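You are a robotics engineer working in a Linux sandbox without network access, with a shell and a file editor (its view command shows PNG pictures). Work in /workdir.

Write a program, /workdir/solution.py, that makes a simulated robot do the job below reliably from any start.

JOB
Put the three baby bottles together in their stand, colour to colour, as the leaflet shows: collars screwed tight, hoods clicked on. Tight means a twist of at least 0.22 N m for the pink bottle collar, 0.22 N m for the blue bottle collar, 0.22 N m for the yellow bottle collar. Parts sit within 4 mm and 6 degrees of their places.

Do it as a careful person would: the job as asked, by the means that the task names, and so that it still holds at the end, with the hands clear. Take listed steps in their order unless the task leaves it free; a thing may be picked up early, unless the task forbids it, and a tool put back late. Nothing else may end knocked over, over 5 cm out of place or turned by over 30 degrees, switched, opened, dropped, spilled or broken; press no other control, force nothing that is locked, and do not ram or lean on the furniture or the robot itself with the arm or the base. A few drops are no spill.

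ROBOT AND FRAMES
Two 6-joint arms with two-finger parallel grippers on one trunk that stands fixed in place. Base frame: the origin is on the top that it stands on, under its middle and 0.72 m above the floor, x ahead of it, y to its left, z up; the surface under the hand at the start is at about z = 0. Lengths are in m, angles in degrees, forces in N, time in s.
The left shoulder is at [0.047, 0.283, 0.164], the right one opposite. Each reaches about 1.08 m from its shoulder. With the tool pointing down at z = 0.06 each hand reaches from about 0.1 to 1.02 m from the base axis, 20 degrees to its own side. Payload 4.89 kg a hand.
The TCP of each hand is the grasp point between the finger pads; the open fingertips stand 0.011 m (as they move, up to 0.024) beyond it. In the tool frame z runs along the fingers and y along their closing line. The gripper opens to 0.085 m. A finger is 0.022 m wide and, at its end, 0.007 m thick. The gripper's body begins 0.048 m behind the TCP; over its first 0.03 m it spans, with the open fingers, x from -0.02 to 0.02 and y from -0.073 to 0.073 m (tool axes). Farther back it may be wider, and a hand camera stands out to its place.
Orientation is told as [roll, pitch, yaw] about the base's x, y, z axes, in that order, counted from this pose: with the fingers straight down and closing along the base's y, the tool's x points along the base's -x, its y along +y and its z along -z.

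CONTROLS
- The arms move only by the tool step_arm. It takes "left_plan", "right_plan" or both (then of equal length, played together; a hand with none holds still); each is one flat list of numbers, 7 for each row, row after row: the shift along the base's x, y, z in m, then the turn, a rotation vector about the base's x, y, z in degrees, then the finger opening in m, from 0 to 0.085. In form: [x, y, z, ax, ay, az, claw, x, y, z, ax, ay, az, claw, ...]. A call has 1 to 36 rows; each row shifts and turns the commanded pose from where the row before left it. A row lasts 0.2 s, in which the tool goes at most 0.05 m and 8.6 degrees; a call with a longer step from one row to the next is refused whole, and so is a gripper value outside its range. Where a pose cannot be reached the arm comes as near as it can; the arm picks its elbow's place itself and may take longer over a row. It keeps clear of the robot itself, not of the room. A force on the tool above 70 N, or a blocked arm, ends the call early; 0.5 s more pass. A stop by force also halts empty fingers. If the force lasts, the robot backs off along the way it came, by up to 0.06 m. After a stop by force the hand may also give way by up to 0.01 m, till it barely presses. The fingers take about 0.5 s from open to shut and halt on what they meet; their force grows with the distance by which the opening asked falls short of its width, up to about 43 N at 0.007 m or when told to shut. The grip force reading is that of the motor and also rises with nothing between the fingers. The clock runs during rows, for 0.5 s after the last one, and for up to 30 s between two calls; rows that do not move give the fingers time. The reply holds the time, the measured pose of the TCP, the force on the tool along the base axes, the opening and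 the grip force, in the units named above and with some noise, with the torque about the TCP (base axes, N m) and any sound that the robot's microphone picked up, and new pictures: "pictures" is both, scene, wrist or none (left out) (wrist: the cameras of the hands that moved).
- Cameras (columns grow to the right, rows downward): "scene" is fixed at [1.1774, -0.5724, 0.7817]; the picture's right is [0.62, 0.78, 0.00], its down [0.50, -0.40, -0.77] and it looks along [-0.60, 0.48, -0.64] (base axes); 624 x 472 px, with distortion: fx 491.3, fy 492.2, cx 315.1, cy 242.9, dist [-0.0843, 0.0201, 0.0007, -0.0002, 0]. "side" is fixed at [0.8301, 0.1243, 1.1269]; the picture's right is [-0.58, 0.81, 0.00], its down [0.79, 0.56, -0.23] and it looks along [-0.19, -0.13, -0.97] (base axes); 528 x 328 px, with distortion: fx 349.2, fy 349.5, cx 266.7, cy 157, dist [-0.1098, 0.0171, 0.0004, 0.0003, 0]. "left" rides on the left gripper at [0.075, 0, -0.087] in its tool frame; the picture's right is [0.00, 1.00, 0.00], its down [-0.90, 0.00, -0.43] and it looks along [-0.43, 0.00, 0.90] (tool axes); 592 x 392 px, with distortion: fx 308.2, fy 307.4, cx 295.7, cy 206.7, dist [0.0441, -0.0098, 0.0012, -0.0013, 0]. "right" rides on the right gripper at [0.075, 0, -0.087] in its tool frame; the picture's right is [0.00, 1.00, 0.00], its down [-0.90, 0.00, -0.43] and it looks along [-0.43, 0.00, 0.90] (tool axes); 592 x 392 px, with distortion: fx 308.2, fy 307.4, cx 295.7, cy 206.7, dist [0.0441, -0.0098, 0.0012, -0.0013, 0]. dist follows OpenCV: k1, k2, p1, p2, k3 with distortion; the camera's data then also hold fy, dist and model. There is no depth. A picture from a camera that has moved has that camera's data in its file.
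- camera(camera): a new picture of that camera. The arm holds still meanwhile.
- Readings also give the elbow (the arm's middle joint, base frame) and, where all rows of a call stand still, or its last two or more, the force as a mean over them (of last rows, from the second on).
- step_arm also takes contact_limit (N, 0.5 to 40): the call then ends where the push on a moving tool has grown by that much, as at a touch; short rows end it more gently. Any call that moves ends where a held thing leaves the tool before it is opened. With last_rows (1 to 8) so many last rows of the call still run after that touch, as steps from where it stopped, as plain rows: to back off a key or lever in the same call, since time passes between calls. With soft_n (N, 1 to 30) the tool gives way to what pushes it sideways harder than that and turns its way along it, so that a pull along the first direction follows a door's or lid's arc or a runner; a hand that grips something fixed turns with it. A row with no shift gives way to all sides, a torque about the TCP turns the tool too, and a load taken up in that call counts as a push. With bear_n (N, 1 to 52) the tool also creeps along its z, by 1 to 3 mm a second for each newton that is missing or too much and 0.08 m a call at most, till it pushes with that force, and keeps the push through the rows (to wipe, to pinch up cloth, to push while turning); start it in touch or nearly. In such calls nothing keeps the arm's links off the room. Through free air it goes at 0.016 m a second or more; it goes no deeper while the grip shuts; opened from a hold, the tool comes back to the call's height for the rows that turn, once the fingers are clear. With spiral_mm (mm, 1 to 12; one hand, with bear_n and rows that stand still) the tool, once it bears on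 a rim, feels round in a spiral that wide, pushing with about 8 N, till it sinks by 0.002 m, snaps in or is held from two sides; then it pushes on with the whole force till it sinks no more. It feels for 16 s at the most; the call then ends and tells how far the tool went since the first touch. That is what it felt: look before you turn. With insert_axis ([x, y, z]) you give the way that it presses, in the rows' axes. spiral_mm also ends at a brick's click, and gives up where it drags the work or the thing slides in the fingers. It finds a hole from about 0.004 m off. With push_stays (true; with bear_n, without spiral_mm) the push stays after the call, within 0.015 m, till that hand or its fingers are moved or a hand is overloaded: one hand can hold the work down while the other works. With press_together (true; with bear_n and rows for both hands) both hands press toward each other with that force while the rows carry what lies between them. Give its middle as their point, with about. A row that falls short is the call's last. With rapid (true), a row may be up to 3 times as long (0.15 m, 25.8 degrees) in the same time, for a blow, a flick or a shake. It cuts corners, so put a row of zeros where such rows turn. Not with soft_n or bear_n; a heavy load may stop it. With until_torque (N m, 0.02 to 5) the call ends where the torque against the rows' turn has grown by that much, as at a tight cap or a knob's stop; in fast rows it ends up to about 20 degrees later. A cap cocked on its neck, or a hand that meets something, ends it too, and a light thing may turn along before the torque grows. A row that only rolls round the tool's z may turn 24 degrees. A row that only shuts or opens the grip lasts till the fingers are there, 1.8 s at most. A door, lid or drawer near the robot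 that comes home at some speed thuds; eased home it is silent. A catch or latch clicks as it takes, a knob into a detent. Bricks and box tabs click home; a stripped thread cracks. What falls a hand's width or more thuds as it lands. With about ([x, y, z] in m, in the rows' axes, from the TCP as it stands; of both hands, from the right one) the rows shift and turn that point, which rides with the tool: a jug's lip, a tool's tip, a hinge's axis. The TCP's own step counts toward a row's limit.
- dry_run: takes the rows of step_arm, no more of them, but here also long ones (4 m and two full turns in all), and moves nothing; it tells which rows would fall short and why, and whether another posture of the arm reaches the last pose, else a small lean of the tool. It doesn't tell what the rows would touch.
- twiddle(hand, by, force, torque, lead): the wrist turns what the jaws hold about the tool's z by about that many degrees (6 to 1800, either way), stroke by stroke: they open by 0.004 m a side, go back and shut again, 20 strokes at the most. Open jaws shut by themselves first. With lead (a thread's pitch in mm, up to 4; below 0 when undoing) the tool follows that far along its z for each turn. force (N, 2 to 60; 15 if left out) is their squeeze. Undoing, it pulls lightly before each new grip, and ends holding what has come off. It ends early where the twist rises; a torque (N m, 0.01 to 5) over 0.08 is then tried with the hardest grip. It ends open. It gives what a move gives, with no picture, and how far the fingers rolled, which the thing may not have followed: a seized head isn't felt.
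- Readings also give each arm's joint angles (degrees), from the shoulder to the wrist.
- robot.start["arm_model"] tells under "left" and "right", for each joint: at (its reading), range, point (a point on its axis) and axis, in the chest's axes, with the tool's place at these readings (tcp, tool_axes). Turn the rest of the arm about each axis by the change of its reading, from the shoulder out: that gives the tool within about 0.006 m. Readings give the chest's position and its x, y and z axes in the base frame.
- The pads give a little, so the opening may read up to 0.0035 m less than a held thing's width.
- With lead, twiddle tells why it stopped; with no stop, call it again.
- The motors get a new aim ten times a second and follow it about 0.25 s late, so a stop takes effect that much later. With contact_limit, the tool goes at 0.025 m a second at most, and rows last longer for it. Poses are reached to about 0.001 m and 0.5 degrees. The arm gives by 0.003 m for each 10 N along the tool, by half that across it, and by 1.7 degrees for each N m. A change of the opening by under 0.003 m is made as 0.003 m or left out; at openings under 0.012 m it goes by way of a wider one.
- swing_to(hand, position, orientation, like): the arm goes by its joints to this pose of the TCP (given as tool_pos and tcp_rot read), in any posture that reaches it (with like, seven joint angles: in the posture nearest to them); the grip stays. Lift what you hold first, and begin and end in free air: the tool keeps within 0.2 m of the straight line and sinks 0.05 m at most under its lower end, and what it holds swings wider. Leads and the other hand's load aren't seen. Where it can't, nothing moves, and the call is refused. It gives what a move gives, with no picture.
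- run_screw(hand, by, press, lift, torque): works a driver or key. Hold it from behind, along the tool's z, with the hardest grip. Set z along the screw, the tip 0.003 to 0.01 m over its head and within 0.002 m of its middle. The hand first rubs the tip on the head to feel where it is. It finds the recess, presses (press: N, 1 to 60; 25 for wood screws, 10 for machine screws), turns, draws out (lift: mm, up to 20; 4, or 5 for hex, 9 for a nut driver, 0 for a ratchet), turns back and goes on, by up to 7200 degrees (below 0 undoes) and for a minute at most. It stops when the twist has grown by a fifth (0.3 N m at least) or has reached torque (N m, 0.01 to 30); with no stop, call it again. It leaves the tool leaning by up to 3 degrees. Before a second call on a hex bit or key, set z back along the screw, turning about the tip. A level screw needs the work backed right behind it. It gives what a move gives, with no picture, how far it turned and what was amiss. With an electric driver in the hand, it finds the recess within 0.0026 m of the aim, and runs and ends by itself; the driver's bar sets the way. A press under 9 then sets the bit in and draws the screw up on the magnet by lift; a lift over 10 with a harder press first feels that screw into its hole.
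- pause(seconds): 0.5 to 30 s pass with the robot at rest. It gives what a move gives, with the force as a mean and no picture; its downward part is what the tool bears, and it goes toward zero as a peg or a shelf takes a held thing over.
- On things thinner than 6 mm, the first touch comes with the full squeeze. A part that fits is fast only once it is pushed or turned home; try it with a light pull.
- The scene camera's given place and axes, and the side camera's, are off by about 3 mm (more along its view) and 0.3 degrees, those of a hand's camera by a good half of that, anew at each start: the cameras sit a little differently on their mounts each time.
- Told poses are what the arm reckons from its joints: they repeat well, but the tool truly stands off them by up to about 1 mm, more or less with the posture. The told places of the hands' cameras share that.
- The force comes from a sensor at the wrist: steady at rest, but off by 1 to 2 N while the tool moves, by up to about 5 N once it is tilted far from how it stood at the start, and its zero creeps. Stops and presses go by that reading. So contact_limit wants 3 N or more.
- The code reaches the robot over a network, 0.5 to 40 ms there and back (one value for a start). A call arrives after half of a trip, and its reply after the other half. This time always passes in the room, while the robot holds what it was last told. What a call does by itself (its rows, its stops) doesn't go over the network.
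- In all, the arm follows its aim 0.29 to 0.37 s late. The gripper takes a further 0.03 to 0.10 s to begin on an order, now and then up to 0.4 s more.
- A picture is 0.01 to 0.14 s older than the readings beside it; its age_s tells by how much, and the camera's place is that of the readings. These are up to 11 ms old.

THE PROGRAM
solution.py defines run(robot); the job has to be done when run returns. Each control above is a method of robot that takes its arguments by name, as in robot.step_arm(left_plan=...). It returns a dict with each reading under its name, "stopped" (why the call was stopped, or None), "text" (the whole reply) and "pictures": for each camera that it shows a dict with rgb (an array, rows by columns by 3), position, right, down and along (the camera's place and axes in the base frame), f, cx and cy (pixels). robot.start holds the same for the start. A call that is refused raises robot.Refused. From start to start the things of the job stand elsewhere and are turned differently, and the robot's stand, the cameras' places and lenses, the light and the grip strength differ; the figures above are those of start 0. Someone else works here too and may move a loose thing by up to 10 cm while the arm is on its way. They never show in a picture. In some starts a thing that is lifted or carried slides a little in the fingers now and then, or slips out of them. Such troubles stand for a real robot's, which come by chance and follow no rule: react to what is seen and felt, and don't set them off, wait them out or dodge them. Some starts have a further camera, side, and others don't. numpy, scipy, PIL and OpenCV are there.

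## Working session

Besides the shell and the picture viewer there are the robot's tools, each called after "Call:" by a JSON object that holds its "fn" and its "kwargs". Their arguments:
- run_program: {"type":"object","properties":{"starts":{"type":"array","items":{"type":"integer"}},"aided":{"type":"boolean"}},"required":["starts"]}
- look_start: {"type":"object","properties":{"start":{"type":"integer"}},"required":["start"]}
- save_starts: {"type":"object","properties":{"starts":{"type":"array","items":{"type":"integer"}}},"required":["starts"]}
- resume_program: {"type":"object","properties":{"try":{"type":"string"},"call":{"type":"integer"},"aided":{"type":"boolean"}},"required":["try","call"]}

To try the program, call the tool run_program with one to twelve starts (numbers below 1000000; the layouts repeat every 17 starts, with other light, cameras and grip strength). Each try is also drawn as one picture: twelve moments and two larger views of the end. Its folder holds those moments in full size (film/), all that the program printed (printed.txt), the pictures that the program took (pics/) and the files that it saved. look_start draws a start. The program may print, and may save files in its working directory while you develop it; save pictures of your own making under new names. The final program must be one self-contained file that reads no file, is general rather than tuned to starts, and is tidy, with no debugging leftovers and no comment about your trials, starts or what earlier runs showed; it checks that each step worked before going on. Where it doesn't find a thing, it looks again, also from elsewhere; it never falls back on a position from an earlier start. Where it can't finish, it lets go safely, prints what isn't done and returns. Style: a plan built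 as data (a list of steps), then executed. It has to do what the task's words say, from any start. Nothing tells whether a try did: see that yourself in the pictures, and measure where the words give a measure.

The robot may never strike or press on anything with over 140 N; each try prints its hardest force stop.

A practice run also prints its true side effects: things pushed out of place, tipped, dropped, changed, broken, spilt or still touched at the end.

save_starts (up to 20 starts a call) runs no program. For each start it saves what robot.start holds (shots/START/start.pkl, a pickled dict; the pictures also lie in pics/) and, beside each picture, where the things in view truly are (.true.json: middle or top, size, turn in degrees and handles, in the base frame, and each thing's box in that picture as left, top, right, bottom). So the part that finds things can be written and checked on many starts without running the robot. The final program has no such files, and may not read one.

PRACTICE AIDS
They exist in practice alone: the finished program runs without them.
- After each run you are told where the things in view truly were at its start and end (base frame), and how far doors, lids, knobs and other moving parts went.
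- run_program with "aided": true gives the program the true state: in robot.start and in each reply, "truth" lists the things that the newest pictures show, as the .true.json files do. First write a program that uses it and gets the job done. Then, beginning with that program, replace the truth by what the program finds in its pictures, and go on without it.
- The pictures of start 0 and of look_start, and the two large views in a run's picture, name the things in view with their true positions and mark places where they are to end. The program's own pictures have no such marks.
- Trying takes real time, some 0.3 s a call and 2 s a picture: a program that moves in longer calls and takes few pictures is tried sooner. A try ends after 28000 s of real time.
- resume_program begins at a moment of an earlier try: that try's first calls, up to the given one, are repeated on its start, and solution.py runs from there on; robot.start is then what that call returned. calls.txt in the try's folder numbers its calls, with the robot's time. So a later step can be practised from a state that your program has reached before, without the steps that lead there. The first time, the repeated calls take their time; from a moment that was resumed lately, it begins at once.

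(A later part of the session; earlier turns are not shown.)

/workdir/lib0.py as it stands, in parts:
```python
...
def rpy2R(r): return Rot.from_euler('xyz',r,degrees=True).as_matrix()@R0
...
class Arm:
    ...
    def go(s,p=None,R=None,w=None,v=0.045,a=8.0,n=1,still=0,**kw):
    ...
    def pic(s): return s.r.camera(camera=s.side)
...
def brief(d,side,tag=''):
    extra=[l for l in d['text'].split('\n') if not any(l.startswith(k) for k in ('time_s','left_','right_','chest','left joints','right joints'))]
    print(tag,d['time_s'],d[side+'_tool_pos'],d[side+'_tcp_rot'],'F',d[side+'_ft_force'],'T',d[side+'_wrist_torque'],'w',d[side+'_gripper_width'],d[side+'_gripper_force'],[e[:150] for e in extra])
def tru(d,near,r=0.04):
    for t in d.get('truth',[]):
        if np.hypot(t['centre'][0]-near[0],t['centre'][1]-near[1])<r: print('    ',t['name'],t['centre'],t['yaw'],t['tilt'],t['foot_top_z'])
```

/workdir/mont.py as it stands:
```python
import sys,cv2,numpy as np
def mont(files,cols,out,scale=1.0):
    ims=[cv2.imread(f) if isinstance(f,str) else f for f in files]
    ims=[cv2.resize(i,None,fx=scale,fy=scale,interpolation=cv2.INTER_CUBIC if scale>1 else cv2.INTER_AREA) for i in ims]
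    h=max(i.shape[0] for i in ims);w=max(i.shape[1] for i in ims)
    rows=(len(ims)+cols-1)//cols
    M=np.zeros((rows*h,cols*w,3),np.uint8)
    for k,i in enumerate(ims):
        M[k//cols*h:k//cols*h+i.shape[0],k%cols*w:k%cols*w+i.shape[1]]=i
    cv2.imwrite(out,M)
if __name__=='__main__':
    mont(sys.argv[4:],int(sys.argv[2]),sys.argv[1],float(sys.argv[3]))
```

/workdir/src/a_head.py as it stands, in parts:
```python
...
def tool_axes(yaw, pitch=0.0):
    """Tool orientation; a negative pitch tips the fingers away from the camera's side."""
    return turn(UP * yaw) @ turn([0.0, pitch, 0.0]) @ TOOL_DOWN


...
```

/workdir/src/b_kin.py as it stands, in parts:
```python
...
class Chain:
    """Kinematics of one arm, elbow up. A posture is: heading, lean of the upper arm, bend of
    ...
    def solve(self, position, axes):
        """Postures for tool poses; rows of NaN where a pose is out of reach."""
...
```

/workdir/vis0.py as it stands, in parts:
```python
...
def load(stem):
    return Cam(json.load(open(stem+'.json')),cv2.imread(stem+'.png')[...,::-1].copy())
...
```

View /workdir/start0/pics/000_scene.png

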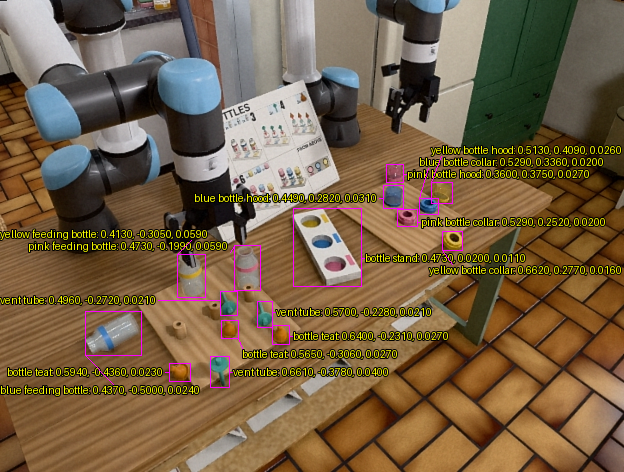

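```bash
cd /workdir && python3 -c "
import pickle,json
d=pickle.load(open('shots/0/start.pkl','rb'))
print(d.keys())
print(d['pictures'].keys()); print({k:(v if k!='rgb' else v.shape) for k,v in d['pictures']['left'].items()})
print(d['text'])
print(json.dumps(d['arm_model']['left']))
t=json.load(open('shots/0/pics/000_scene.true.json'))
print(type(t)); print(json.dumps(t)[:1500])
"; cat t_kin.py; ls runs/004_start5 runs/004_start5/pics | head -80
```

```text
dict_keys(['stopped', 'text', 'time_s', 'left_tool_pos', 'left_tcp_rot', 'left_ft_force', 'left_wrist_torque', 'left_gripper_width', 'left_gripper_force', 'left_joint angles', 'left_elbow', 'right_tool_pos', 'right_tcp_rot', 'right_ft_force', 'right_wrist_torque', 'right_gripper_width', 'right_gripper_force', 'right_joint angles', 'right_elbow', 'chest position', 'chest axes', 'pictures', 'arm_model'])
dict_keys(['scene', 'right', 'left', 'side'])
{'position': array([0.431 , 0.2427, 0.3699]), 'right': array([-1.1e-03,  1.0e+00,  3.0e-04]), 'down': array([9.032e-01, 9.000e-04, 4.293e-01]), 'along': array([ 4.293e-01,  7.000e-04, -9.032e-01]), 'f': 308.2, 'cx': 295.7, 'cy': 206.7, 'fy': 307.4, 'dist': array([ 0.0441, -0.0098,  0.0012, -0.0013,  0.    ]), 'model': 'radial', 'age_s': 0.032, 'rgb': (392, 592, 3)}
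time_s: 0.0
left_tool_pos: [0.506, 0.2433, 0.2814]
left_tcp_rot: [0.0, 0.0, 0.1]
left_ft_force: [0.0, 0.0, 0.0]
left_wrist_torque: [0.0, 0.0, 0.0]
left_gripper_width: 0.0852
left_gripper_force: 0.0
left_joint angles: [5.4, -3.5, 0.0, 103.0, 99.6, 90.0, 5.5]
left_elbow: [0.033, 0.4148, 0.5879]
right_tool_pos: [0.6044, -0.3217, 0.2687]
right_tcp_rot: [0.0, 0.0, 0.0]
right_ft_force: [0.0, 0.0, 0.0]
right_wrist_torque: [0.0, 0.0, 0.0]
right_gripper_width: 0.0852
right_gripper_force: 0.1
right_joint angles: [-3.8, 7.0, 0.0, 94.0, 101.0, 90.0, -3.8]
right_elbow: [0.1121, -0.4159, 0.5861]
chest position: [-0.0001, 0.0, 0.164]
chest axes: [[1.0, 0.0004, 0.0], [-0.0004, 1.0, 0.0], [0.0, 0.0, 1.0]]
{"at": [5.43, -3.5, 0.0, 103.01, 99.56, 90.0, 5.51], "range": [[-170.0, 170.0], [-95.0, 112.0], [0.0, 0.0], [2.0, 164.0], [-66.0, 273.0], [-170.0, 170.0], [-175.0, 175.0]], "point": [[0.06, 0.42, 0.0], [0.0469, 0.2826, 0.0], [0.0469, 0.2826, 0.0], [0.0335, 0.4155, 0.4242], [0.4184, 0.3789, 0.3594], [0.4064, 0.2525, 0.3594], [0.506, 0.243, 0.2595]], "axis": [[0.0, 0.0, -1.0], [0.0946, 0.9955, 0.0], [0.0, 0.0, 0.0], [0.0946, 0.9955, 0.0], [-0.0946, -0.9955, 0.0], [0.9955, -0.0946, 0.0008], [-0.0008, 0.0002, 1.0]], "slides": [false, false, false, false, false, false, false], "tcp": [0.5061, 0.243, 0.1175], "tool_axes": [[-1.0, -0.0014, -0.0008], [-0.0014, 1.0, -0.0002], [0.0008, -0.0002, -1.0]]}
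<class 'dict'>
{"time_s": 0.0, "things": [{"name": "bottle stand", "centre": [0.473, 0.02, 0.011], "size": [0.255, 0.085, 0.022], "yaw": 161.0, "tilt": 0, "foot_top_z": [0.0, 0.022], "box": [293, 208, 361, 286]}, {"name": "pink feeding bottle", "centre": [0.473, -0.199, 0.059], "size": [0.05, 0.05, 0.098], "yaw": -100.0, "tilt": 0, "foot_top_z": [0.01, 0.108], "box": [234, 245, 260, 290]}, {"name": "vent tube", "centre": [0.661, -0.378, 0.04], "size": [0.033, 0.033, 0.079], "yaw": 15.0, "tilt": 0, "foot_top_z": [0.0, 0.079], "box": [210, 356, 229, 387]}, {"name": "bottle teat", "centre": [0.594, -0.436, 0.023], "size": [0.033, 0.033, 0.033], "yaw": 162.0, "tilt": 31, "foot_top_z": [-0.003, 0.048], "box": [169, 363, 190, 381]}, {"name": "blue feeding bottle", "centre": [0.437, -0.5, 0.024], "size": [0.05, 0.05, 0.098], "yaw": -177.0, "tilt": 91, "foot_top_z": [-0.012, 0.06], "box": [85, 311, 141, 355]}, {"name": "vent tube", "centre": [0.57, -0.228, 0.021], "size": [0.033, 0.033, 0.079], "yaw": 71.0, "tilt": 79, "foot_top_z": [-0.007, 0.048], "box": [257, 301, 272, 327]}, {"name": "bottle teat", "centre": [0.565, -0.306, 0.027], "size": [0.033, 0.033, 0.033], "yaw": 126.0, "tilt": 0, "foot_top_z": [0.01, 0.043], "box": [221, 320, 238, 338]}, {"name": "yellow feeding bottle", "centre": [0.413, -0.305, 0.059], "size": [0.05, 0.05, 0.098], "yaw": 90.0, "tilt": 0, "foot_top_z": [0.01, 0.108], "box": [177, 254, 205, 297]}, {"name": "vent tube", "centre": [0.496, -0.272, 0.021], "size": [0.033, 0.
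exec(open('src/a_head.py').read()+open('src/b_kin.py').read())
import pickle,time
d=pickle.load(open('shots/0/start.pkl','rb'))
for side,tests in (('left',[([0.506, 0.2433, 0.2814],[0,0,0.1]),([0.3652, -0.1, 0.1852],[0.2, -30.1, -175.2])]),('right',[([0.6044, -0.3217, 0.2687],[0,0,0]),([0.4555, -0.0028, 0.0734],[0.2, 70.0, -8.1]),([0.5494, 0.0001, 0.2695],[-178.8, 69.3, 91.4])])):
    c=Chain(d['arm_model'][side],np.array(d['chest position']));print(vars(c))
    for p,r in tests:
        R=Rotation.from_euler('xyz',r,degrees=True).as_matrix()@TOOL_DOWN
        q=c.solve(np.array(p),R);P,A,l=c.frames(q);print(np.round(q,1),round(q[1]+q[2]-q[3],1),np.abs(P-p).max(),np.abs(A-R).max(),c.slack(q),c.clearance(q[None],hand_spheres(.05),MAST))
t=time.time();c.clearance(np.tile(q,(1000,1)),hand_spheres(.05),MAST*10);print(time.time()-t,hand_spheres(.05).shape,[round(fingertip(w),4) for w in (0,.011,.025,.05,.085)])
runs/004_start5:
calls.txt
film
film.png
pics
printed.txt
solution.py

runs/004_start5/pics:
000_left.json
000_left.png
000_right.json
000_right.png
000_scene.json
000_scene.png
000_side.json
000_side.png
009_right.json
009_right.png
013_right.json
013_right.png
016_right.json
016_right.png
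019_right.json
019_right.png
027_right.json
027_right.png
031_right.json
031_right.png
034_right.json
034_right.png
037_right.json
037_right.png
046_right.json
046_right.png
050_right.json
050_right.png
052_right.json
052_right.png
056_right.json
056_right.png
066_left.json
066_left.png
069_left.json
069_left.png
072_left.json
072_left.png
```

```bash
cd /workdir && tail -12 runs/007_start5/calls.txt | cut -c1-220; echo; tail -30 runs/007_start5/printed.txt | cut -c1-300; sed -n '/^def run/,$p' runs/007_start5/solution.py; python3 -c "
import json
t=json.load(open('shots/5/pics/000_scene.true.json'))
for x in t['things']: print(x['name'],x['centre'],x['yaw'],x['tilt'])
"
```

```text
89 126.7 s step_arm
90 128.1 s step_arm
91 129.6 s step_arm
92 131.1 s step_arm
93 132.6 s step_arm
94 134.1 s step_arm
95 135.5 s step_arm
96 137.0 s step_arm
97 138.5 s step_arm
98 140.0 s step_arm
99 141.5 s step_arm
100 142.9 s step_arm

 122.2 [0.4536, -0.0026, 0.0726] [0.3, 70.0, -7.6] F [0.1, -1.7, -0.7] T [0.1, -0.03, -0.28] w 0.0 30.2 []
rot 124.2 [0.4458, 0.0554, 0.116] [0.0, 0.0, 12.1] F [-0.2, -0.3, 0.0] T [0.04, -0.02, 0.0] w 0.0481 40.5 []
rot 126.7 [0.4456, 0.0554, 0.116] [0.1, 0.1, 7.2] F [-0.1, -0.1, 0.2] T [0.09, 0.06, -0.01] w 0.0481 41.0 []
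      R [0.0, -1.5, -0.9] [0.1, -0.02, -0.26]
rot 128.1 [0.4456, 0.0555, 0.1157] [0.2, 0.2, 2.3] F [-0.2, 0.4, 0.3] T [0.03, 0.02, 0.01] w 0.0481 41.2 []
      R [0.1, -1.5, -0.8] [0.09, -0.02, -0.26]
rot 129.6 [0.4455, 0.0555, 0.1157] [0.1, 0.1, -3.0] F [-0.4, 0.0, 0.3] T [0.03, 0.0, 0.02] w 0.0481 40.6 []
      [('stand', [0.439, -0.03, 0.011], 82.0), ('ottle', [0.444, 0.055, 0.054], 172.0), ('ollar', [0.444, 0.056, 0.103], -21.0)]
      R [0.0, -1.4, -0.8] [0.09, -0.03, -0.25]
rot 131.1 [0.4454, 0.0556, 0.1157] [0.2, 0.1, -7.9] F [-0.1, 0.2, -0.1] T [0.03, 0.03, -0.01] w 0.0481 40.7 []
      R [-0.1, -1.7, -0.7] [0.1, -0.04, -0.29]
rot 132.6 [0.4454, 0.0556, 0.1157] [0.1, 0.1, -12.7] F [0.1, -0.3, -0.3] T [-0.02, 0.04, 0.0] w 0.0481 40.5 []
      R [-0.1, -1.5, -0.6] [0.09, -0.05, -0.26]
rot 134.1 [0.4453, 0.0554, 0.1157] [0.0, 0.1, -18.1] F [-0.1, 0.1, 0.2] T [-0.06, 0.02, 0.02] w 0.0481 40.8 []
      [('stand', [0.439, -0.03, 0.011], 82.0), ('ottle', [0.444, 0.056, 0.054], 157.0), ('ollar', [0.444, 0.056, 0.103], -36.0)]
      R [-0.1, -1.5, -0.9] [0.09, -0.02, -0.25]
rot 135.5 [0.4452, 0.0553, 0.1157] [0.0, 0.1, -23.0] F [-0.4, -0.1, 0.2] T [-0.03, 0.0, 0.01] w 0.0481 40.5 []
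      R [-0.2, -1.4, -0.7] [0.09, -0.05, -0.26]
rot 137.0 [0.4457, 0.0558, 0.1158] [-0.3, 0.1, -27.8] F [-0.4, -0.6, 0.4] T [0.0, 0.05, 0.02] w 0.0481 40.4 []
      R [-0.2, -1.4, -0.8] [0.09, -0.04, -0.25]
rot 138.5 [0.4454, 0.0554, 0.1157] [0.0, 0.1, -32.8] F [-0.1, -0.5, 0.1] T [0.01, 0.13, 0.01] w 0.0481 40.8 []
      [('stand', [0.439, -0.03, 0.011], 82.0), ('ottle', [0.444, 0.056, 0.054], 142.0), ('ollar', [0.444, 0.056, 0.103], -51.0)]
      R [-0.1, -1.5, -0.7] [0.09, -0.05, -0.26]
rot 140.0 [0.4453, 0.0554, 0.1158] [-0.1, 0.1, -37.8] F [-0.3, 0.3, 0.1] T [-0.07, -0.04, 0.0] w 0.0481 41.0 []
      R [0.0, -1.4, -0.9] [0.1, -0.01, -0.25]
rot 141.5 [0.4457, 0.0556, 0.1158] [-0.2, 0.0, -42.9] F [-0.1, -0.3, 0.2] T [-0.03, 0.0, 0.0] w 0.0481 40.3 []
      R [0.0, -1.5, -0.8] [0.1, -0.03, -0.26]
rot 142.9 [0.4456, 0.0554, 0.1158] [-0.2, 0.0, -47.7] F [0.1, -0.3, 0.1] T [-0.02, 0.06, 0.02] w 0.0481 40.7 []
      [('stand', [0.439, -0.03, 0.011], 82.0), ('ottle', [0.444, 0.056, 0.054], 128.0), ('ollar', [0.445, 0.056, 0.103], -66.0)]
      R [0.1, -1.3, -0.8] [0.09, -0.02, -0.24]
def run(robot):
    L=Arm(robot,'left');Rr=Arm(robot,'right');L.w=0.04
    def st(d): print('     ',[(t['name'][-5:],t['centre'],t['yaw']) for t in d['truth'] if abs(t['centre'][1]-0.02)<0.06 and t['name'][-4:] in ('tand','ttle','llar')])
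    def rot(deg,w=0.0,step=10,pictures='none',**kw):
        n=int(np.ceil(abs(deg)/step))
        d=robot.step_arm(left_plan=[0,0,0,0,0,deg/n,w]*n+[0,0,0,0,0,0,w]*2,pictures=pictures,**kw);brief(d,'left','rot')
        if pictures!='none':st(d)
        return d
    rot(1,0.06);rot(280,0.06,20);rot(-1,0.0);robot.pause(seconds=0.5)
    rot(-270,bear_n=6,step=15,pictures='wrist')
    rot(1,0.06);d=rot(155,0.06,20);L.upd(d);L.p=L.mp.copy();L.R=L.mR.copy();L.w=0.06
    S=np.array([0.4455,0.0555,0.052])
    L.go([S[0],S[1],0.116])
    R=rpy2R([0,70,-8])
    Rr.go([0.6,-0.1,0.2],R,w=0.07)
    brief(Rr.go(S-R[:,2]*0.16+[0,0,0.05]),'right');Rr.pic()
    brief(Rr.go(S-R[:,2]*0.08),'right');Rr.pic()
    brief(Rr.go(S-R[:,2]*0.008,v=0.01),'right');Rr.pic();robot.camera(camera='scene')
    print(Rr.d['right_joint angles'],Rr.d['right_elbow'])
    brief(Rr.go(w=0.0),'right');rot(-1,0.0);robot.pause(seconds=0.5)
    for i in range(12):
        d=rot(-5,step=2.5,pictures='wrist' if i%3==2 else 'none');print('      R',d['right_ft_force'],d['right_wrist_torque'])
bottle stand [0.439, -0.03, 0.011] 82.0 0
pink feeding bottle [0.369, -0.215, 0.059] 133.0 0
vent tube [0.377, -0.385, 0.021] -17.0 79
bottle teat [0.584, -0.396, 0.027] 92.0 0
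blue feeding bottle [0.566, -0.33, 0.059] 175.0 0
vent tube [0.491, -0.318, 0.05] 92.0 0
bottle teat [0.646, -0.384, 0.021] -151.0 20
yellow feeding bottle [0.391, -0.322, 0.059] 92.0 0
vent tube [0.513, -0.243, 0.021] -31.0 79
bottle teat [0.635, -0.184, 0.021] -84.0 21
pink bottle collar [0.503, 0.401, 0.015] 52.0 14
pink bottle hood [0.351, 0.244, 0.027] -82.0 18
blue bottle collar [0.588, 0.374, 0.02] 49.0 0
blue bottle hood [0.47, 0.252, 0.031] -36.0 0
yellow bottle collar [0.609, 0.224, 0.02] 65.0 0
yellow bottle hood [0.415, 0.36, 0.031] -179.0 0
```

```bash
cd /workdir && cat > t2.py <<'E'
exec(open('src/a_head.py').read()+open('src/b_kin.py').read())
import pickle
d=pickle.load(open('shots/5/start.pkl','rb'))
c=Chain(d['arm_model']['right'],np.array(d['chest position']))
S=np.array([0.4445,0.0555,0.052])
for el in (20,30):
  for yaw in (-8,-20,-30,172):
    R=tool_axes(yaw,90-el)
    print(el,yaw,R[:,2].round(2),[ (np.round(c.solve(S-R[:,2]*b,R)).tolist()) for b in (0.008,0.07)])
E
python3 t2.py
```

```text
20 -8 [-0.93  0.13 -0.34] [[25.0, 56.0, 59.0, 66.0, 59.0, 13.0], [23.0, 62.0, 44.0, 67.0, 61.0, 12.0]]
20 -20 [-0.88  0.32 -0.34] [[22.0, 51.0, 70.0, 64.0, 51.0, 17.0], [19.0, 55.0, 59.0, 65.0, 53.0, 16.0]]
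20 -30 [-0.81  0.47 -0.34] [[20.0, 47.0, 79.0, 60.0, 44.0, 22.0], [16.0, 49.0, 71.0, 62.0, 47.0, 20.0]]
20 172 [ 0.93 -0.13 -0.34] [[59.0, 50.0, 112.0, -47.0, 150.0, -142.0], [65.0, 45.0, 116.0, -39.0, 154.0, -132.0]]
30 -8 [-0.86  0.12 -0.5 ] [[26.0, 50.0, 66.0, 55.0, 61.0, 19.0], [24.0, 54.0, 54.0, 56.0, 63.0, 17.0]]
30 -20 [-0.81  0.3  -0.5 ] [[23.0, 46.0, 76.0, 52.0, 53.0, 25.0], [21.0, 48.0, 67.0, 53.0, 56.0, 23.0]]
30 -30 [-0.75  0.43 -0.5 ] [[21.0, 42.0, 85.0, 47.0, 47.0, 32.0], [18.0, 42.0, 77.0, 49.0, 50.0, 29.0]]
30 172 [ 0.86 -0.12 -0.5 ] [[57.0, 42.0, 115.0, -36.0, 142.0, -133.0], [62.0, 36.0, 118.0, -30.0, 145.0, -125.0]]
```

```bash
cd /workdir && cat lib0.py > solution.py && cat >> solution.py <<'E'
def run(robot):
    L=Arm(robot,'left');Rr=Arm(robot,'right');L.w=0.0;Rr.w=0.0
    def st(d): print('     ',[(t['name'][-5:],t['centre'],t['yaw'],t['tilt']) for t in d['truth'] if abs(t['centre'][1]-0.02)<0.06 and t['name'][-4:] in ('tand','ttle','llar')])
    def rot(deg,w=0.0,step=10,pictures='none',**kw):
        n=int(np.ceil(abs(deg)/step))
        d=robot.step_arm(left_plan=[0,0,0,0,0,deg/n,w]*n+[0,0,0,0,0,0,w]*3,pictures=pictures,**kw)
        print('rot',d['left_tool_pos'],d['left_tcp_rot'][2],'F',d['left_ft_force'],'T',d['left_wrist_torque'],'R',d['right_ft_force'],d['right_wrist_torque'],d['stopped'],[l for l in d['text'].split('\n') if 'sound' in l or 'heard' in l])
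        if pictures!='none':st(d)
        return d
    rot(1,0.06);d=rot(205,0.06,20)
    S=np.array([0.4445,0.0555,0.052])
    R=rpy2R([0,70,-12])
    Rr.go(Rr.p-Rr.R[:,2]*0.06)
    brief(Rr.go(S-R[:,2]*0.07,R,w=0.07),'right');Rr.pic()
    brief(Rr.go(S-R[:,2]*0.008,v=0.01),'right');Rr.pic();robot.camera(camera='scene')
    brief(Rr.go(w=0.0),'right');rot(-1,0.0);robot.pause(seconds=0.5)
    for i in range(14):
        d=rot(-4,step=2,pictures='wrist' if i%2==1 else 'none')
E
```

```text
(no output)
```

Call:
{"fn": "resume_program", "kwargs": {"try": "007_start5", "call": 100, "aided": true}}

```text
start 5: the program ran to its end; ended at 179 s after 25 calls; force stops 0; side effects: feeds bottle2 is still touched; feeds collar2 is still touched; picture: runs/012_start5/film.png
truly, at the start (base frame, m): bottle stand middle [0.439, -0.03, 0.011], turned 82.0 degrees; pink feeding bottle middle [0.369, -0.215, 0.059], turned 133.0 degrees; vent tube middle [0.377, -0.385, 0.021], turned -17.0 degrees; bottle teat middle [0.584, -0.396, 0.027], turned 92.0 degrees; blue feeding bottle middle [0.566, -0.33, 0.059], turned 175.0 degrees; vent tube middle [0.491, -0.318, 0.05], turned 92.0 degrees; bottle teat middle [0.646, -0.384, 0.021], turned -151.0 degrees; yellow feeding bottle middle [0.391, -0.322, 0.059], turned 92.0 degrees; vent tube middle [0.513, -0.243, 0.021], turned -31.0 degrees; bottle teat middle [0.635, -0.184, 0.021], turned -84.0 degrees; pink bottle collar middle [0.503, 0.401, 0.015], turned 52.0 degrees; pink bottle hood middle [0.351, 0.244, 0.027], turned -82.0 degrees; blue bottle collar middle [0.588, 0.374, 0.02], turned 49.0 degrees; blue bottle hood middle [0.47, 0.252, 0.031], turned -36.0 degrees; yellow bottle collar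 middle [0.609, 0.224, 0.02], turned 65.0 degrees; yellow bottle hood middle [0.415, 0.36, 0.031], turned -179.0 degrees
truly, at the end (base frame, m): bottle stand middle [0.439, -0.028, 0.011], turned 82.0 degrees; pink feeding bottle middle [0.369, -0.215, 0.059], turned 133.0 degrees; vent tube middle [0.377, -0.385, 0.021], turned -17.0 degrees; bottle teat middle [0.445, 0.055, 0.123], turned 120.0 degrees; blue feeding bottle middle [0.483, -0.363, 0.059], turned 174.0 degrees; vent tube middle [0.446, 0.056, 0.079], turned 121.0 degrees; bottle teat middle [0.646, -0.384, 0.021], turned -151.0 degrees; yellow feeding bottle middle [0.446, 0.057, 0.055], turned 122.0 degrees; vent tube middle [0.513, -0.243, 0.021], turned -31.0 degrees; bottle teat middle [0.635, -0.185, 0.021], turned -84.0 degrees; pink bottle collar middle [0.503, 0.401, 0.015], turned 52.0 degrees; pink bottle hood middle [0.351, 0.244, 0.027], turned -82.0 degrees; blue bottle collar middle [0.588, 0.374, 0.02], turned 49.0 degrees; blue bottle hood middle [0.47, 0.252, 0.031], turned -36.0 degrees; yellow bottle collar middle [0.445, 0.056, 0.103], turned -101.0 degrees; yellow bottle hood middle [0.415, 0.36, 0.031], turned -179.0 degrees
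 [-1.0, 1.0, -1.6] [0.11, -0.33, -0.29] None []
      [('stand', [0.439, -0.03, 0.011], 82.0, 0), ('ottle', [0.444, 0.057, 0.054], 126.0, 0), ('ollar', [0.444, 0.057, 0.102], -76.0, 0)]
rot [0.4464, 0.0553, 0.1161] 133.9 F [-1.1, -3.1, 0.8] T [-0.16, 0.33, 0.06] R [-0.2, 1.8, -0.8] [0.07, -0.4, -0.32] None []
rot [0.4462, 0.0555, 0.1161] 130.0 F [0.2, -2.3, 0.6] T [-0.26, 0.04, 0.14] R [-0.8, 1.2, 2.2] [0.1, -0.22, -0.28] None []
      [('stand', [0.439, -0.029, 0.011], 82.0, 0), ('ottle', [0.444, 0.057, 0.054], 126.0, 0), ('ollar', [0.444, 0.057, 0.102], -84.0, 0)]
rot [0.4463, 0.0555, 0.1161] 126.0 F [-1.1, -2.9, 0.1] T [-0.04, -0.25, 0.14] R [0.0, 1.4, 1.4] [-0.07, 0.07, -0.38] None []
rot [0.4462, 0.0555, 0.116] 122.4 F [-3.5, -2.5, 0.0] T [0.07, -0.23, 0.31] R [2.2, 1.5, -1.2] [-0.17, 0.47, -0.53] None []
      [('stand', [0.439, -0.029, 0.011], 82.0, 0), ('ottle', [0.445, 0.057, 0.054], 126.0, 0), ('ollar', [0.445, 0.058, 0.102], -91.0, 0)]
rot [0.4461, 0.0554, 0.1161] 119.2 F [-1.0, -1.2, 0.5] T [-0.01, 0.0, 0.85] R [0.8, 1.0, -1.5] [-0.01, 0.17, -0.96] None []
rot [0.446, 0.0553, 0.1161] 115.1 F [-1.5, -1.2, 0.8] T [0.0, 0.09, 0.8] R [1.1, 0.8, -1.4] [0.01, 0.07, -0.92] None []
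      [('stand', [0.439, -0.029, 0.011], 82.0, 0), ('ottle', [0.445, 0.057, 0.054], 124.0, 0), ('ollar', [0.445, 0.057, 0.102], -94.0, 0)]
rot [0.4459, 0.0556, 0.1161] 110.6 F [-2.1, -2.9, 0.1] T [-0.1, 0.2, 0.58] R [1.2, 1.5, -0.4] [-0.05, -0.12, -0.75] None []
rot [0.4457, 0.0557, 0.1162] 106.4 F [-3.0, -2.4, 0.9] T [-0.05, 0.06, 0.43] R [2.0, 1.9, -0.6] [-0.04, -0.02, -0.6] None []
      [('stand', [0.439, -0.029, 0.011], 82.0, 0), ('ottle', [0.445, 0.057, 0.054], 125.0, 0), ('ollar', [0.445, 0.058, 0.103], -94.0, 0)]
rot [0.4454, 0.056, 0.116] 102.3 F [-1.6, -2.0, 0.5] T [-0.25, 0.45, 0.42] R [0.9, 0.9, -1.1] [0.1, -0.31, -0.65] None []
rot [0.4454, 0.0561, 0.1159] 99.3 F [-4.3, -1.8, 0.5] T [-0.29, -0.1, 0.85] R [2.9, -0.4, -1.2] [0.24, 0.37, -1.05] None []
      [('stand', [0.439, -0.029, 0.011], 82.0, 0), ('ottle', [0.445, 0.057, 0.054], 124.0, 0), ('ollar', [0.445, 0.057, 0.102], -95.0, 0)]
rot [0.4456, 0.0563, 0.116] 96.1 F [-4.0, -0.9, 0.2] T [-0.74, -0.37, 1.2] R [4.0, -1.7, -0.7] [0.71, 0.71, -1.4] None []
rot [0.4454, 0.056, 0.1163] 92.3 F [-2.5, 1.9, 0.1] T [-0.83, 0.2, 1.59] R [0.9, -3.8, -0.7] [1.05, -0.1, -1.73] None []
      [('stand', [0.439, -0.028, 0.011], 82.0, 0), ('ottle', [0.446, 0.057, 0.055], 122.0, 1), ('ollar', [0.445, 0.056, 0.103], -101.0, 1)]
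```

```bash
cd /workdir && head -22 runs/012_start5/printed.txt | cut -c1-260; ls runs/012_start5/pics; tail -26 runs/012_start5/calls.txt
```

```text
rot [0.4456, 0.0556, 0.116] -47.2 F [0.0, 0.1, -0.1] T [-0.01, 0.04, 0.01] R [-0.1, -1.4, -0.8] [0.09, -0.04, -0.24] None []
rot [0.4463, 0.0561, 0.1156] 146.9 F [-0.1, -0.1, -0.1] T [0.01, 0.0, 0.02] R [-0.2, -1.5, -0.7] [0.09, -0.05, -0.26] None []
 149.5 [0.5085, 0.0421, 0.0757] [-0.1, 70.0, -12.2] F [-0.5, -0.7, -1.4] T [0.08, 0.03, -0.16] w 0.0704 0.1 []
 151.6 [0.4523, 0.0538, 0.0551] [0.1, 70.0, -12.1] F [-0.2, -1.2, -0.9] T [0.1, -0.01, -0.22] w 0.0704 0.0 []
 153.4 [0.4524, 0.0537, 0.0554] [0.0, 69.9, -12.2] F [-0.7, -0.4, -0.3] T [0.04, -0.1, -0.11] w 0.0488 40.8 []
rot [0.4459, 0.0553, 0.1162] 145.7 F [-0.5, -0.2, -0.1] T [0.07, -0.22, 0.05] R [-0.1, 0.5, 1.1] [0.01, 0.27, -0.16] None []
rot [0.4464, 0.0555, 0.1162] 141.6 F [1.1, -2.6, 0.0] T [-0.22, 0.23, 0.03] R [-0.7, 1.4, 1.5] [0.1, -0.27, -0.19] None []
rot [0.4464, 0.0553, 0.1161] 137.8 F [-0.5, -3.2, 0.5] T [-0.24, 0.33, 0.04] R [-1.0, 1.0, -1.6] [0.11, -0.33, -0.29] None []
      [('stand', [0.439, -0.03, 0.011], 82.0, 0), ('ottle', [0.444, 0.057, 0.054], 126.0, 0), ('ollar', [0.444, 0.057, 0.102], -76.0, 0)]
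rot [0.4464, 0.0553, 0.1161] 133.9 F [-1.1, -3.1, 0.8] T [-0.16, 0.33, 0.06] R [-0.2, 1.8, -0.8] [0.07, -0.4, -0.32] None []
rot [0.4462, 0.0555, 0.1161] 130.0 F [0.2, -2.3, 0.6] T [-0.26, 0.04, 0.14] R [-0.8, 1.2, 2.2] [0.1, -0.22, -0.28] None []
      [('stand', [0.439, -0.029, 0.011], 82.0, 0), ('ottle', [0.444, 0.057, 0.054], 126.0, 0), ('ollar', [0.444, 0.057, 0.102], -84.0, 0)]
rot [0.4463, 0.0555, 0.1161] 126.0 F [-1.1, -2.9, 0.1] T [-0.04, -0.25, 0.14] R [0.0, 1.4, 1.4] [-0.07, 0.07, -0.38] None []
rot [0.4462, 0.0555, 0.116] 122.4 F [-3.5, -2.5, 0.0] T [0.07, -0.23, 0.31] R [2.2, 1.5, -1.2] [-0.17, 0.47, -0.53] None []
      [('stand', [0.439, -0.029, 0.011], 82.0, 0), ('ottle', [0.445, 0.057, 0.054], 126.0, 0), ('ollar', [0.445, 0.058, 0.102], -91.0, 0)]
rot [0.4461, 0.0554, 0.1161] 119.2 F [-1.0, -1.2, 0.5] T [-0.01, 0.0, 0.85] R [0.8, 1.0, -1.5] [-0.01, 0.17, -0.96] None []
rot [0.446, 0.0553, 0.1161] 115.1 F [-1.5, -1.2, 0.8] T [0.0, 0.09, 0.8] R [1.1, 0.8, -1.4] [0.01, 0.07, -0.92] None []
      [('stand', [0.439, -0.029, 0.011], 82.0, 0), ('ottle', [0.445, 0.057, 0.054], 124.0, 0), ('ollar', [0.445, 0.057, 0.102], -94.0, 0)]
rot [0.4459, 0.0556, 0.1161] 110.6 F [-2.1, -2.9, 0.1] T [-0.1, 0.2, 0.58] R [1.2, 1.5, -0.4] [-0.05, -0.12, -0.75] None []
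rot [0.4457, 0.0557, 0.1162] 106.4 F [-3.0, -2.4, 0.9] T [-0.05, 0.06, 0.43] R [2.0, 1.9, -0.6] [-0.04, -0.02, -0.6] None []
      [('stand', [0.439, -0.029, 0.011], 82.0, 0), ('ottle', [0.445, 0.057, 0.054], 125.0, 0), ('ollar', [0.445, 0.058, 0.103], -94.0, 0)]
rot [0.4454, 0.056, 0.116] 102.3 F [-1.6, -2.0, 0.5] T [-0.25, 0.45, 0.42] R [0.9, 0.9, -1.1] [0.1, -0.31, -0.65] None []
127_left.json
127_left.png
133_right.json
133_right.png
135_right.json
135_right.png
136_scene.json
136_scene.png
141_left.json
141_left.png
144_left.json
144_left.png
146_left.json
146_left.png
148_left.json
148_left.png
151_left.json
151_left.png
153_left.json
153_left.png
155_left.json
155_left.png
100 142.9 s step_arm
101 144.4 s step_arm
102 147.3 s step_arm
103 148.4 s step_arm
104 149.5 s step_arm
105 149.5 s camera
106 151.6 s step_arm
107 151.6 s camera
108 151.6 s camera
109 153.4 s step_arm
110 154.8 s step_arm
111 155.9 s pause
112 157.5 s step_arm
113 159.2 s step_arm
114 160.9 s step_arm
115 162.6 s step_arm
116 164.3 s step_arm
117 165.9 s step_arm
118 167.6 s step_arm
119 169.3 s step_arm
120 171.0 s step_arm
121 172.7 s step_arm
122 174.4 s step_arm
123 176.0 s step_arm
124 177.7 s step_arm
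125 179.4 s step_arm
```

View /workdir/runs/012_start5/film.png

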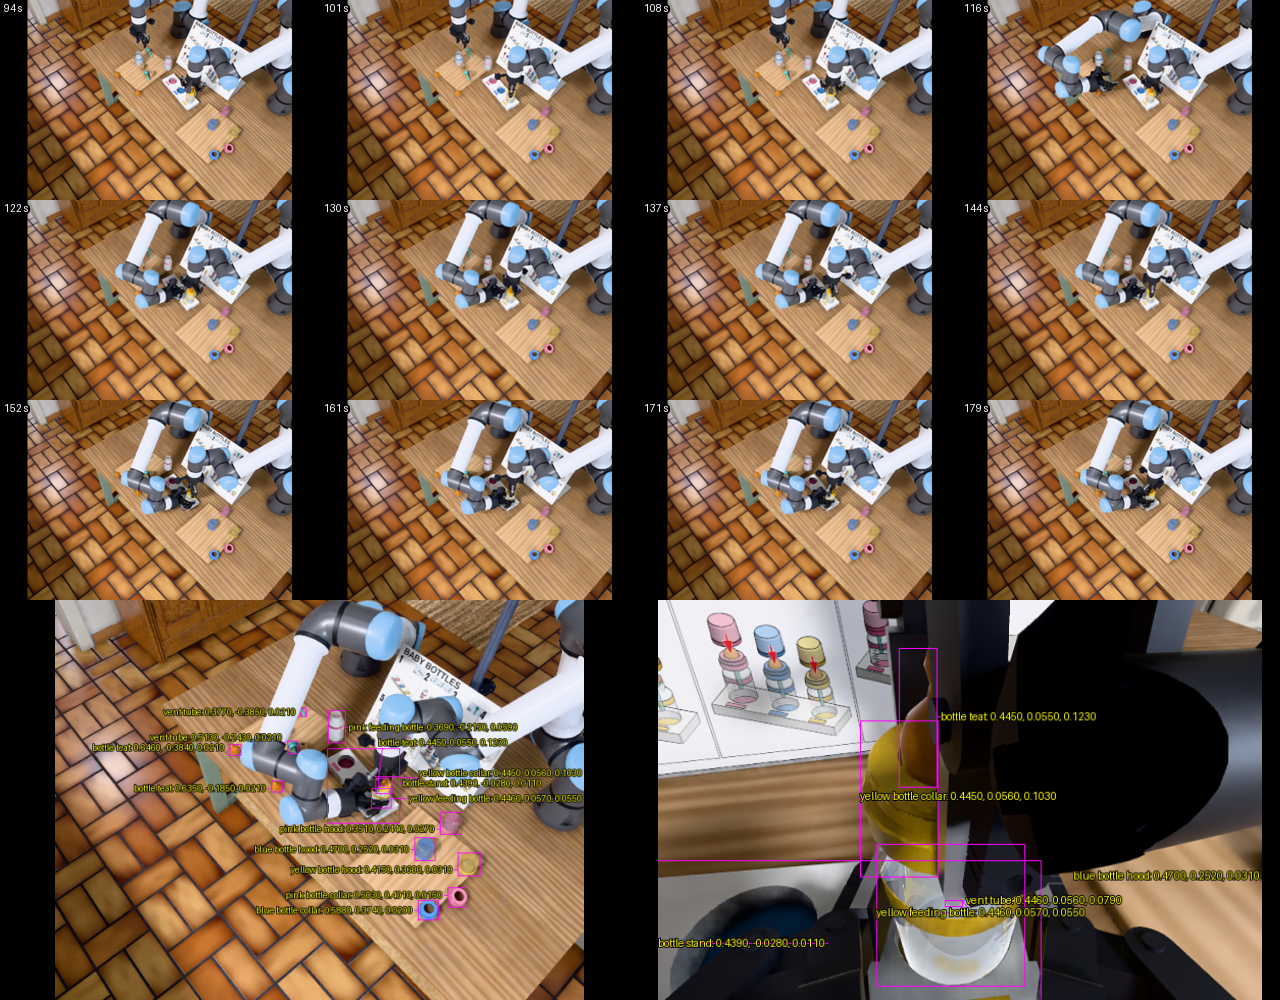

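```bash
cd /workdir
cat lib0.py > solution.py && cat >> solution.py <<'E'
def run(robot):
    L=Arm(robot,'left');Rr=Arm(robot,'right');L.w=0.0;Rr.w=0.0
    def st(d): print('     ',[(t['name'][-5:],t['centre'],t['yaw'],t['tilt']) for t in d['truth'] if abs(t['centre'][1]-0.055)<0.03 and t['name'][-4:] in ('hood','ttle','llar')])
    brief(L.go(w=0.062,still=2),'left');brief(Rr.go(w=0.07),'right')
    Rr.go(Rr.p-Rr.R[:,2]*0.06);L.go(L.p+[0,0,0.1])
    H=np.array([0.415,0.36,0.01]);S=np.array([0.4455,0.0565,0.0])
    L.go(H+[0,0,0.2],rpy2R([0,0,0]),w=0.07)
    L.go(H+[0,0,0.04]);d=L.go(w=0.04,still=3,pictures='wrist');brief(d,'left','grip');tru(d,H)
    d=L.go(H+[0,0,0.2],pictures='wrist');brief(d,'left','up');tru(d,H)
    d=L.go(S+[0,0,0.2]);d=L.go(S+[0,0,0.165],pictures='wrist');st(d);Rr.pic()
    d=L.go(S+[0,0,0.13],v=0.002,contact_limit=5,pictures='wrist');brief(d,'left','touch');st(d);Rr.pic()
    for i in range(8):
        d=L.go(L.p-[0,0,0.002],still=2,pictures='wrist');brief(d,'left','push');st(d)
    Rr.pic()
E
```

```text
(no output)
```

Call:
{"fn": "resume_program", "kwargs": {"try": "012_start5", "call": 118, "aided": true}}

```text
start 5: the program ran to its end; ended at 197 s after 22 calls; force stops 0; side effects: feeds hood2 is still touched; picture: runs/013_start5/film.png
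truly, at the start (base frame, m): bottle stand middle [0.439, -0.03, 0.011], turned 82.0 degrees; pink feeding bottle middle [0.369, -0.215, 0.059], turned 133.0 degrees; vent tube middle [0.377, -0.385, 0.021], turned -17.0 degrees; bottle teat middle [0.584, -0.396, 0.027], turned 92.0 degrees; blue feeding bottle middle [0.566, -0.33, 0.059], turned 175.0 degrees; vent tube middle [0.491, -0.318, 0.05], turned 92.0 degrees; bottle teat middle [0.646, -0.384, 0.021], turned -151.0 degrees; yellow feeding bottle middle [0.391, -0.322, 0.059], turned 92.0 degrees; vent tube middle [0.513, -0.243, 0.021], turned -31.0 degrees; bottle teat middle [0.635, -0.184, 0.021], turned -84.0 degrees; pink bottle collar middle [0.503, 0.401, 0.015], turned 52.0 degrees; pink bottle hood middle [0.351, 0.244, 0.027], turned -82.0 degrees; blue bottle collar middle [0.588, 0.374, 0.02], turned 49.0 degrees; blue bottle hood middle [0.47, 0.252, 0.031], turned -36.0 degrees; yellow bottle collar middle [0.609, 0.224, 0.02], turned 65.0 degrees; yellow bottle hood middle [0.415, 0.36, 0.031], turned -179.0 degrees
truly, at the end (base frame, m): bottle stand middle [0.439, -0.029, 0.011], turned 82.0 degrees; pink feeding bottle middle [0.369, -0.215, 0.059], turned 133.0 degrees; vent tube middle [0.377, -0.385, 0.021], turned -17.0 degrees; bottle teat middle [0.446, 0.055, 0.122], turned 127.0 degrees; blue feeding bottle middle [0.483, -0.363, 0.059], turned 174.0 degrees; vent tube middle [0.446, 0.056, 0.079], turned 126.0 degrees; bottle teat middle [0.646, -0.384, 0.021], turned -151.0 degrees; yellow feeding bottle middle [0.446, 0.056, 0.054], turned 126.0 degrees; vent tube middle [0.513, -0.243, 0.021], turned -31.0 degrees; bottle teat middle [0.635, -0.185, 0.021], turned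 -84.0 degrees; pink bottle collar middle [0.503, 0.401, 0.015], turned 52.0 degrees; pink bottle hood middle [0.351, 0.244, 0.027], turned -82.0 degrees; blue bottle collar middle [0.588, 0.374, 0.02], turned 49.0 degrees; blue bottle hood middle [0.47, 0.252, 0.031], turned -36.0 degrees; yellow bottle collar middle [0.446, 0.056, 0.102], turned -91.0 degrees; yellow bottle hood middle [0.447, 0.056, 0.126], turned -179.0 degrees
44, 0.057, 0.102], -93.0, 0), (' hood', [0.446, 0.056, 0.146], -179.0, 0)]
touch 186.9 [0.4452, 0.0566, 0.1516] [-0.3, 0.0, -1.5] F [-0.2, -0.3, 0.6] T [0.04, 0.0, 0.02] w 0.0483 40.8 ["stopped in row 9 (left hand): the force on the tool changed by as much as was asked; the commanded pose now lies on the row's line, as far along as th"]
      [('ottle', [0.444, 0.057, 0.054], 126.0, 0), ('ollar', [0.444, 0.057, 0.102], -93.0, 0), (' hood', [0.446, 0.056, 0.133], -179.0, 0)]
push 188.2 [0.4451, 0.0568, 0.1507] [-0.4, 0.1, -1.5] F [-1.2, -0.1, 5.3] T [0.05, 0.16, 0.02] w 0.0483 41.5 []
      [('ottle', [0.444, 0.057, 0.054], 126.0, 0), ('ollar', [0.444, 0.057, 0.102], -93.0, 0), (' hood', [0.446, 0.056, 0.132], -179.0, 0)]
push 189.5 [0.445, 0.0565, 0.1474] [-0.3, -0.1, -1.5] F [-0.3, -0.1, 0.3] T [0.03, 0.0, 0.03] w 0.0483 41.3 []
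      [('ottle', [0.444, 0.057, 0.054], 126.0, 0), ('ollar', [0.445, 0.056, 0.102], -93.0, 0), (' hood', [0.446, 0.056, 0.129], -179.0, 2)]
push 190.8 [0.4451, 0.0568, 0.1458] [-0.3, -0.1, -1.5] F [-0.1, -0.4, 0.8] T [0.04, -0.01, 0.01] w 0.0483 40.8 []
      [('ottle', [0.445, 0.056, 0.054], 126.0, 0), ('ollar', [0.445, 0.056, 0.102], -92.0, 0), (' hood', [0.446, 0.056, 0.127], -179.0, 2)]
push 192.1 [0.4453, 0.0567, 0.1453] [-0.4, -0.3, -1.5] F [-0.1, -0.3, 4.3] T [0.05, -0.08, 0.02] w 0.0483 40.4 []
      [('ottle', [0.446, 0.056, 0.054], 126.0, 0), ('ollar', [0.446, 0.056, 0.102], -92.0, 0), (' hood', [0.446, 0.056, 0.126], -179.0, 1)]
push 193.3 [0.4459, 0.0564, 0.1451] [-0.4, -0.4, -1.5] F [-0.3, 0.2, 7.4] T [0.01, -0.17, 0.0] w 0.0483 40.5 []
      [('ottle', [0.446, 0.056, 0.054], 126.0, 0), ('ollar', [0.446, 0.056, 0.102], -92.0, 0), (' hood', [0.447, 0.056, 0.126], -179.0, 1)]
push 194.6 [0.4464, 0.0562, 0.1452] [-0.4, -0.5, -1.5] F [0.3, 0.5, 8.9] T [0.02, -0.02, 0.01] w 0.0483 40.6 []
      [('ottle', [0.446, 0.056, 0.054], 126.0, 1), ('ollar', [0.446, 0.056, 0.102], -92.0, 1), (' hood', [0.447, 0.056, 0.126], -179.0, 1)]
push 195.9 [0.4464, 0.0562, 0.145] [-0.4, -0.6, -1.5] F [-1.2, 0.0, 15.8] T [0.14, -0.1, 0.04] w 0.0483 41.1 []
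      [('ottle', [0.446, 0.056, 0.054], 126.0, 1), ('ollar', [0.446, 0.056, 0.102], -91.0, 1), (' hood', [0.447, 0.056, 0.126], -179.0, 1)]
push 197.2 [0.4463, 0.0562, 0.1449] [-0.4, -0.6, -1.5] F [-1.8, 0.7, 18.2] T [0.02, -0.11, 0.02] w 0.0483 40.6 []
      [('ottle', [0.446, 0.056, 0.054], 126.0, 1), ('ollar', [0.446, 0.056, 0.102], -91.0, 1), (' hood', [0.447, 0.056, 0.126], -179.0, 1)]
```

```bash
cd /workdir && ls runs/013_start5/pics | grep right.png; python3 mont.py v/m.png 3 0.8 $(ls runs/013_start5/pics/*right.png | tail -3); cat lib0.py > solution.py && cat >> solution.py <<'E'
def run(robot):
    L=Arm(robot,'left');Rr=Arm(robot,'right');L.w=0.04
    def st(d): print('     ',[(t['name'][-5:],t['centre'],t['yaw'],t['tilt']) for t in d['truth'] if abs(t['centre'][1]-0.055)<0.03 and t['name'][-4:] in ('hood','ttle','llar')])
    S=np.array([0.4460,0.056,0.0])
    L.go(w=0.07,still=2);L.go(S+[0,0,0.19]);L.go(w=0.02,still=3);Rr.pic()
    d=L.go(S+[0,0,0.16],v=0.002,contact_limit=4,pictures='wrist');brief(d,'left','touch');st(d)
    for i in range(9):
        d=L.go(L.p-[0,0,0.002],still=2,pictures='wrist');brief(d,'left','push');st(d)
    Rr.pic()
    d=L.go(S+[0,0,0.19],pictures='wrist');st(d);Rr.pic()
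E
```

```text
162_right.png
165_right.png
175_right.png
```

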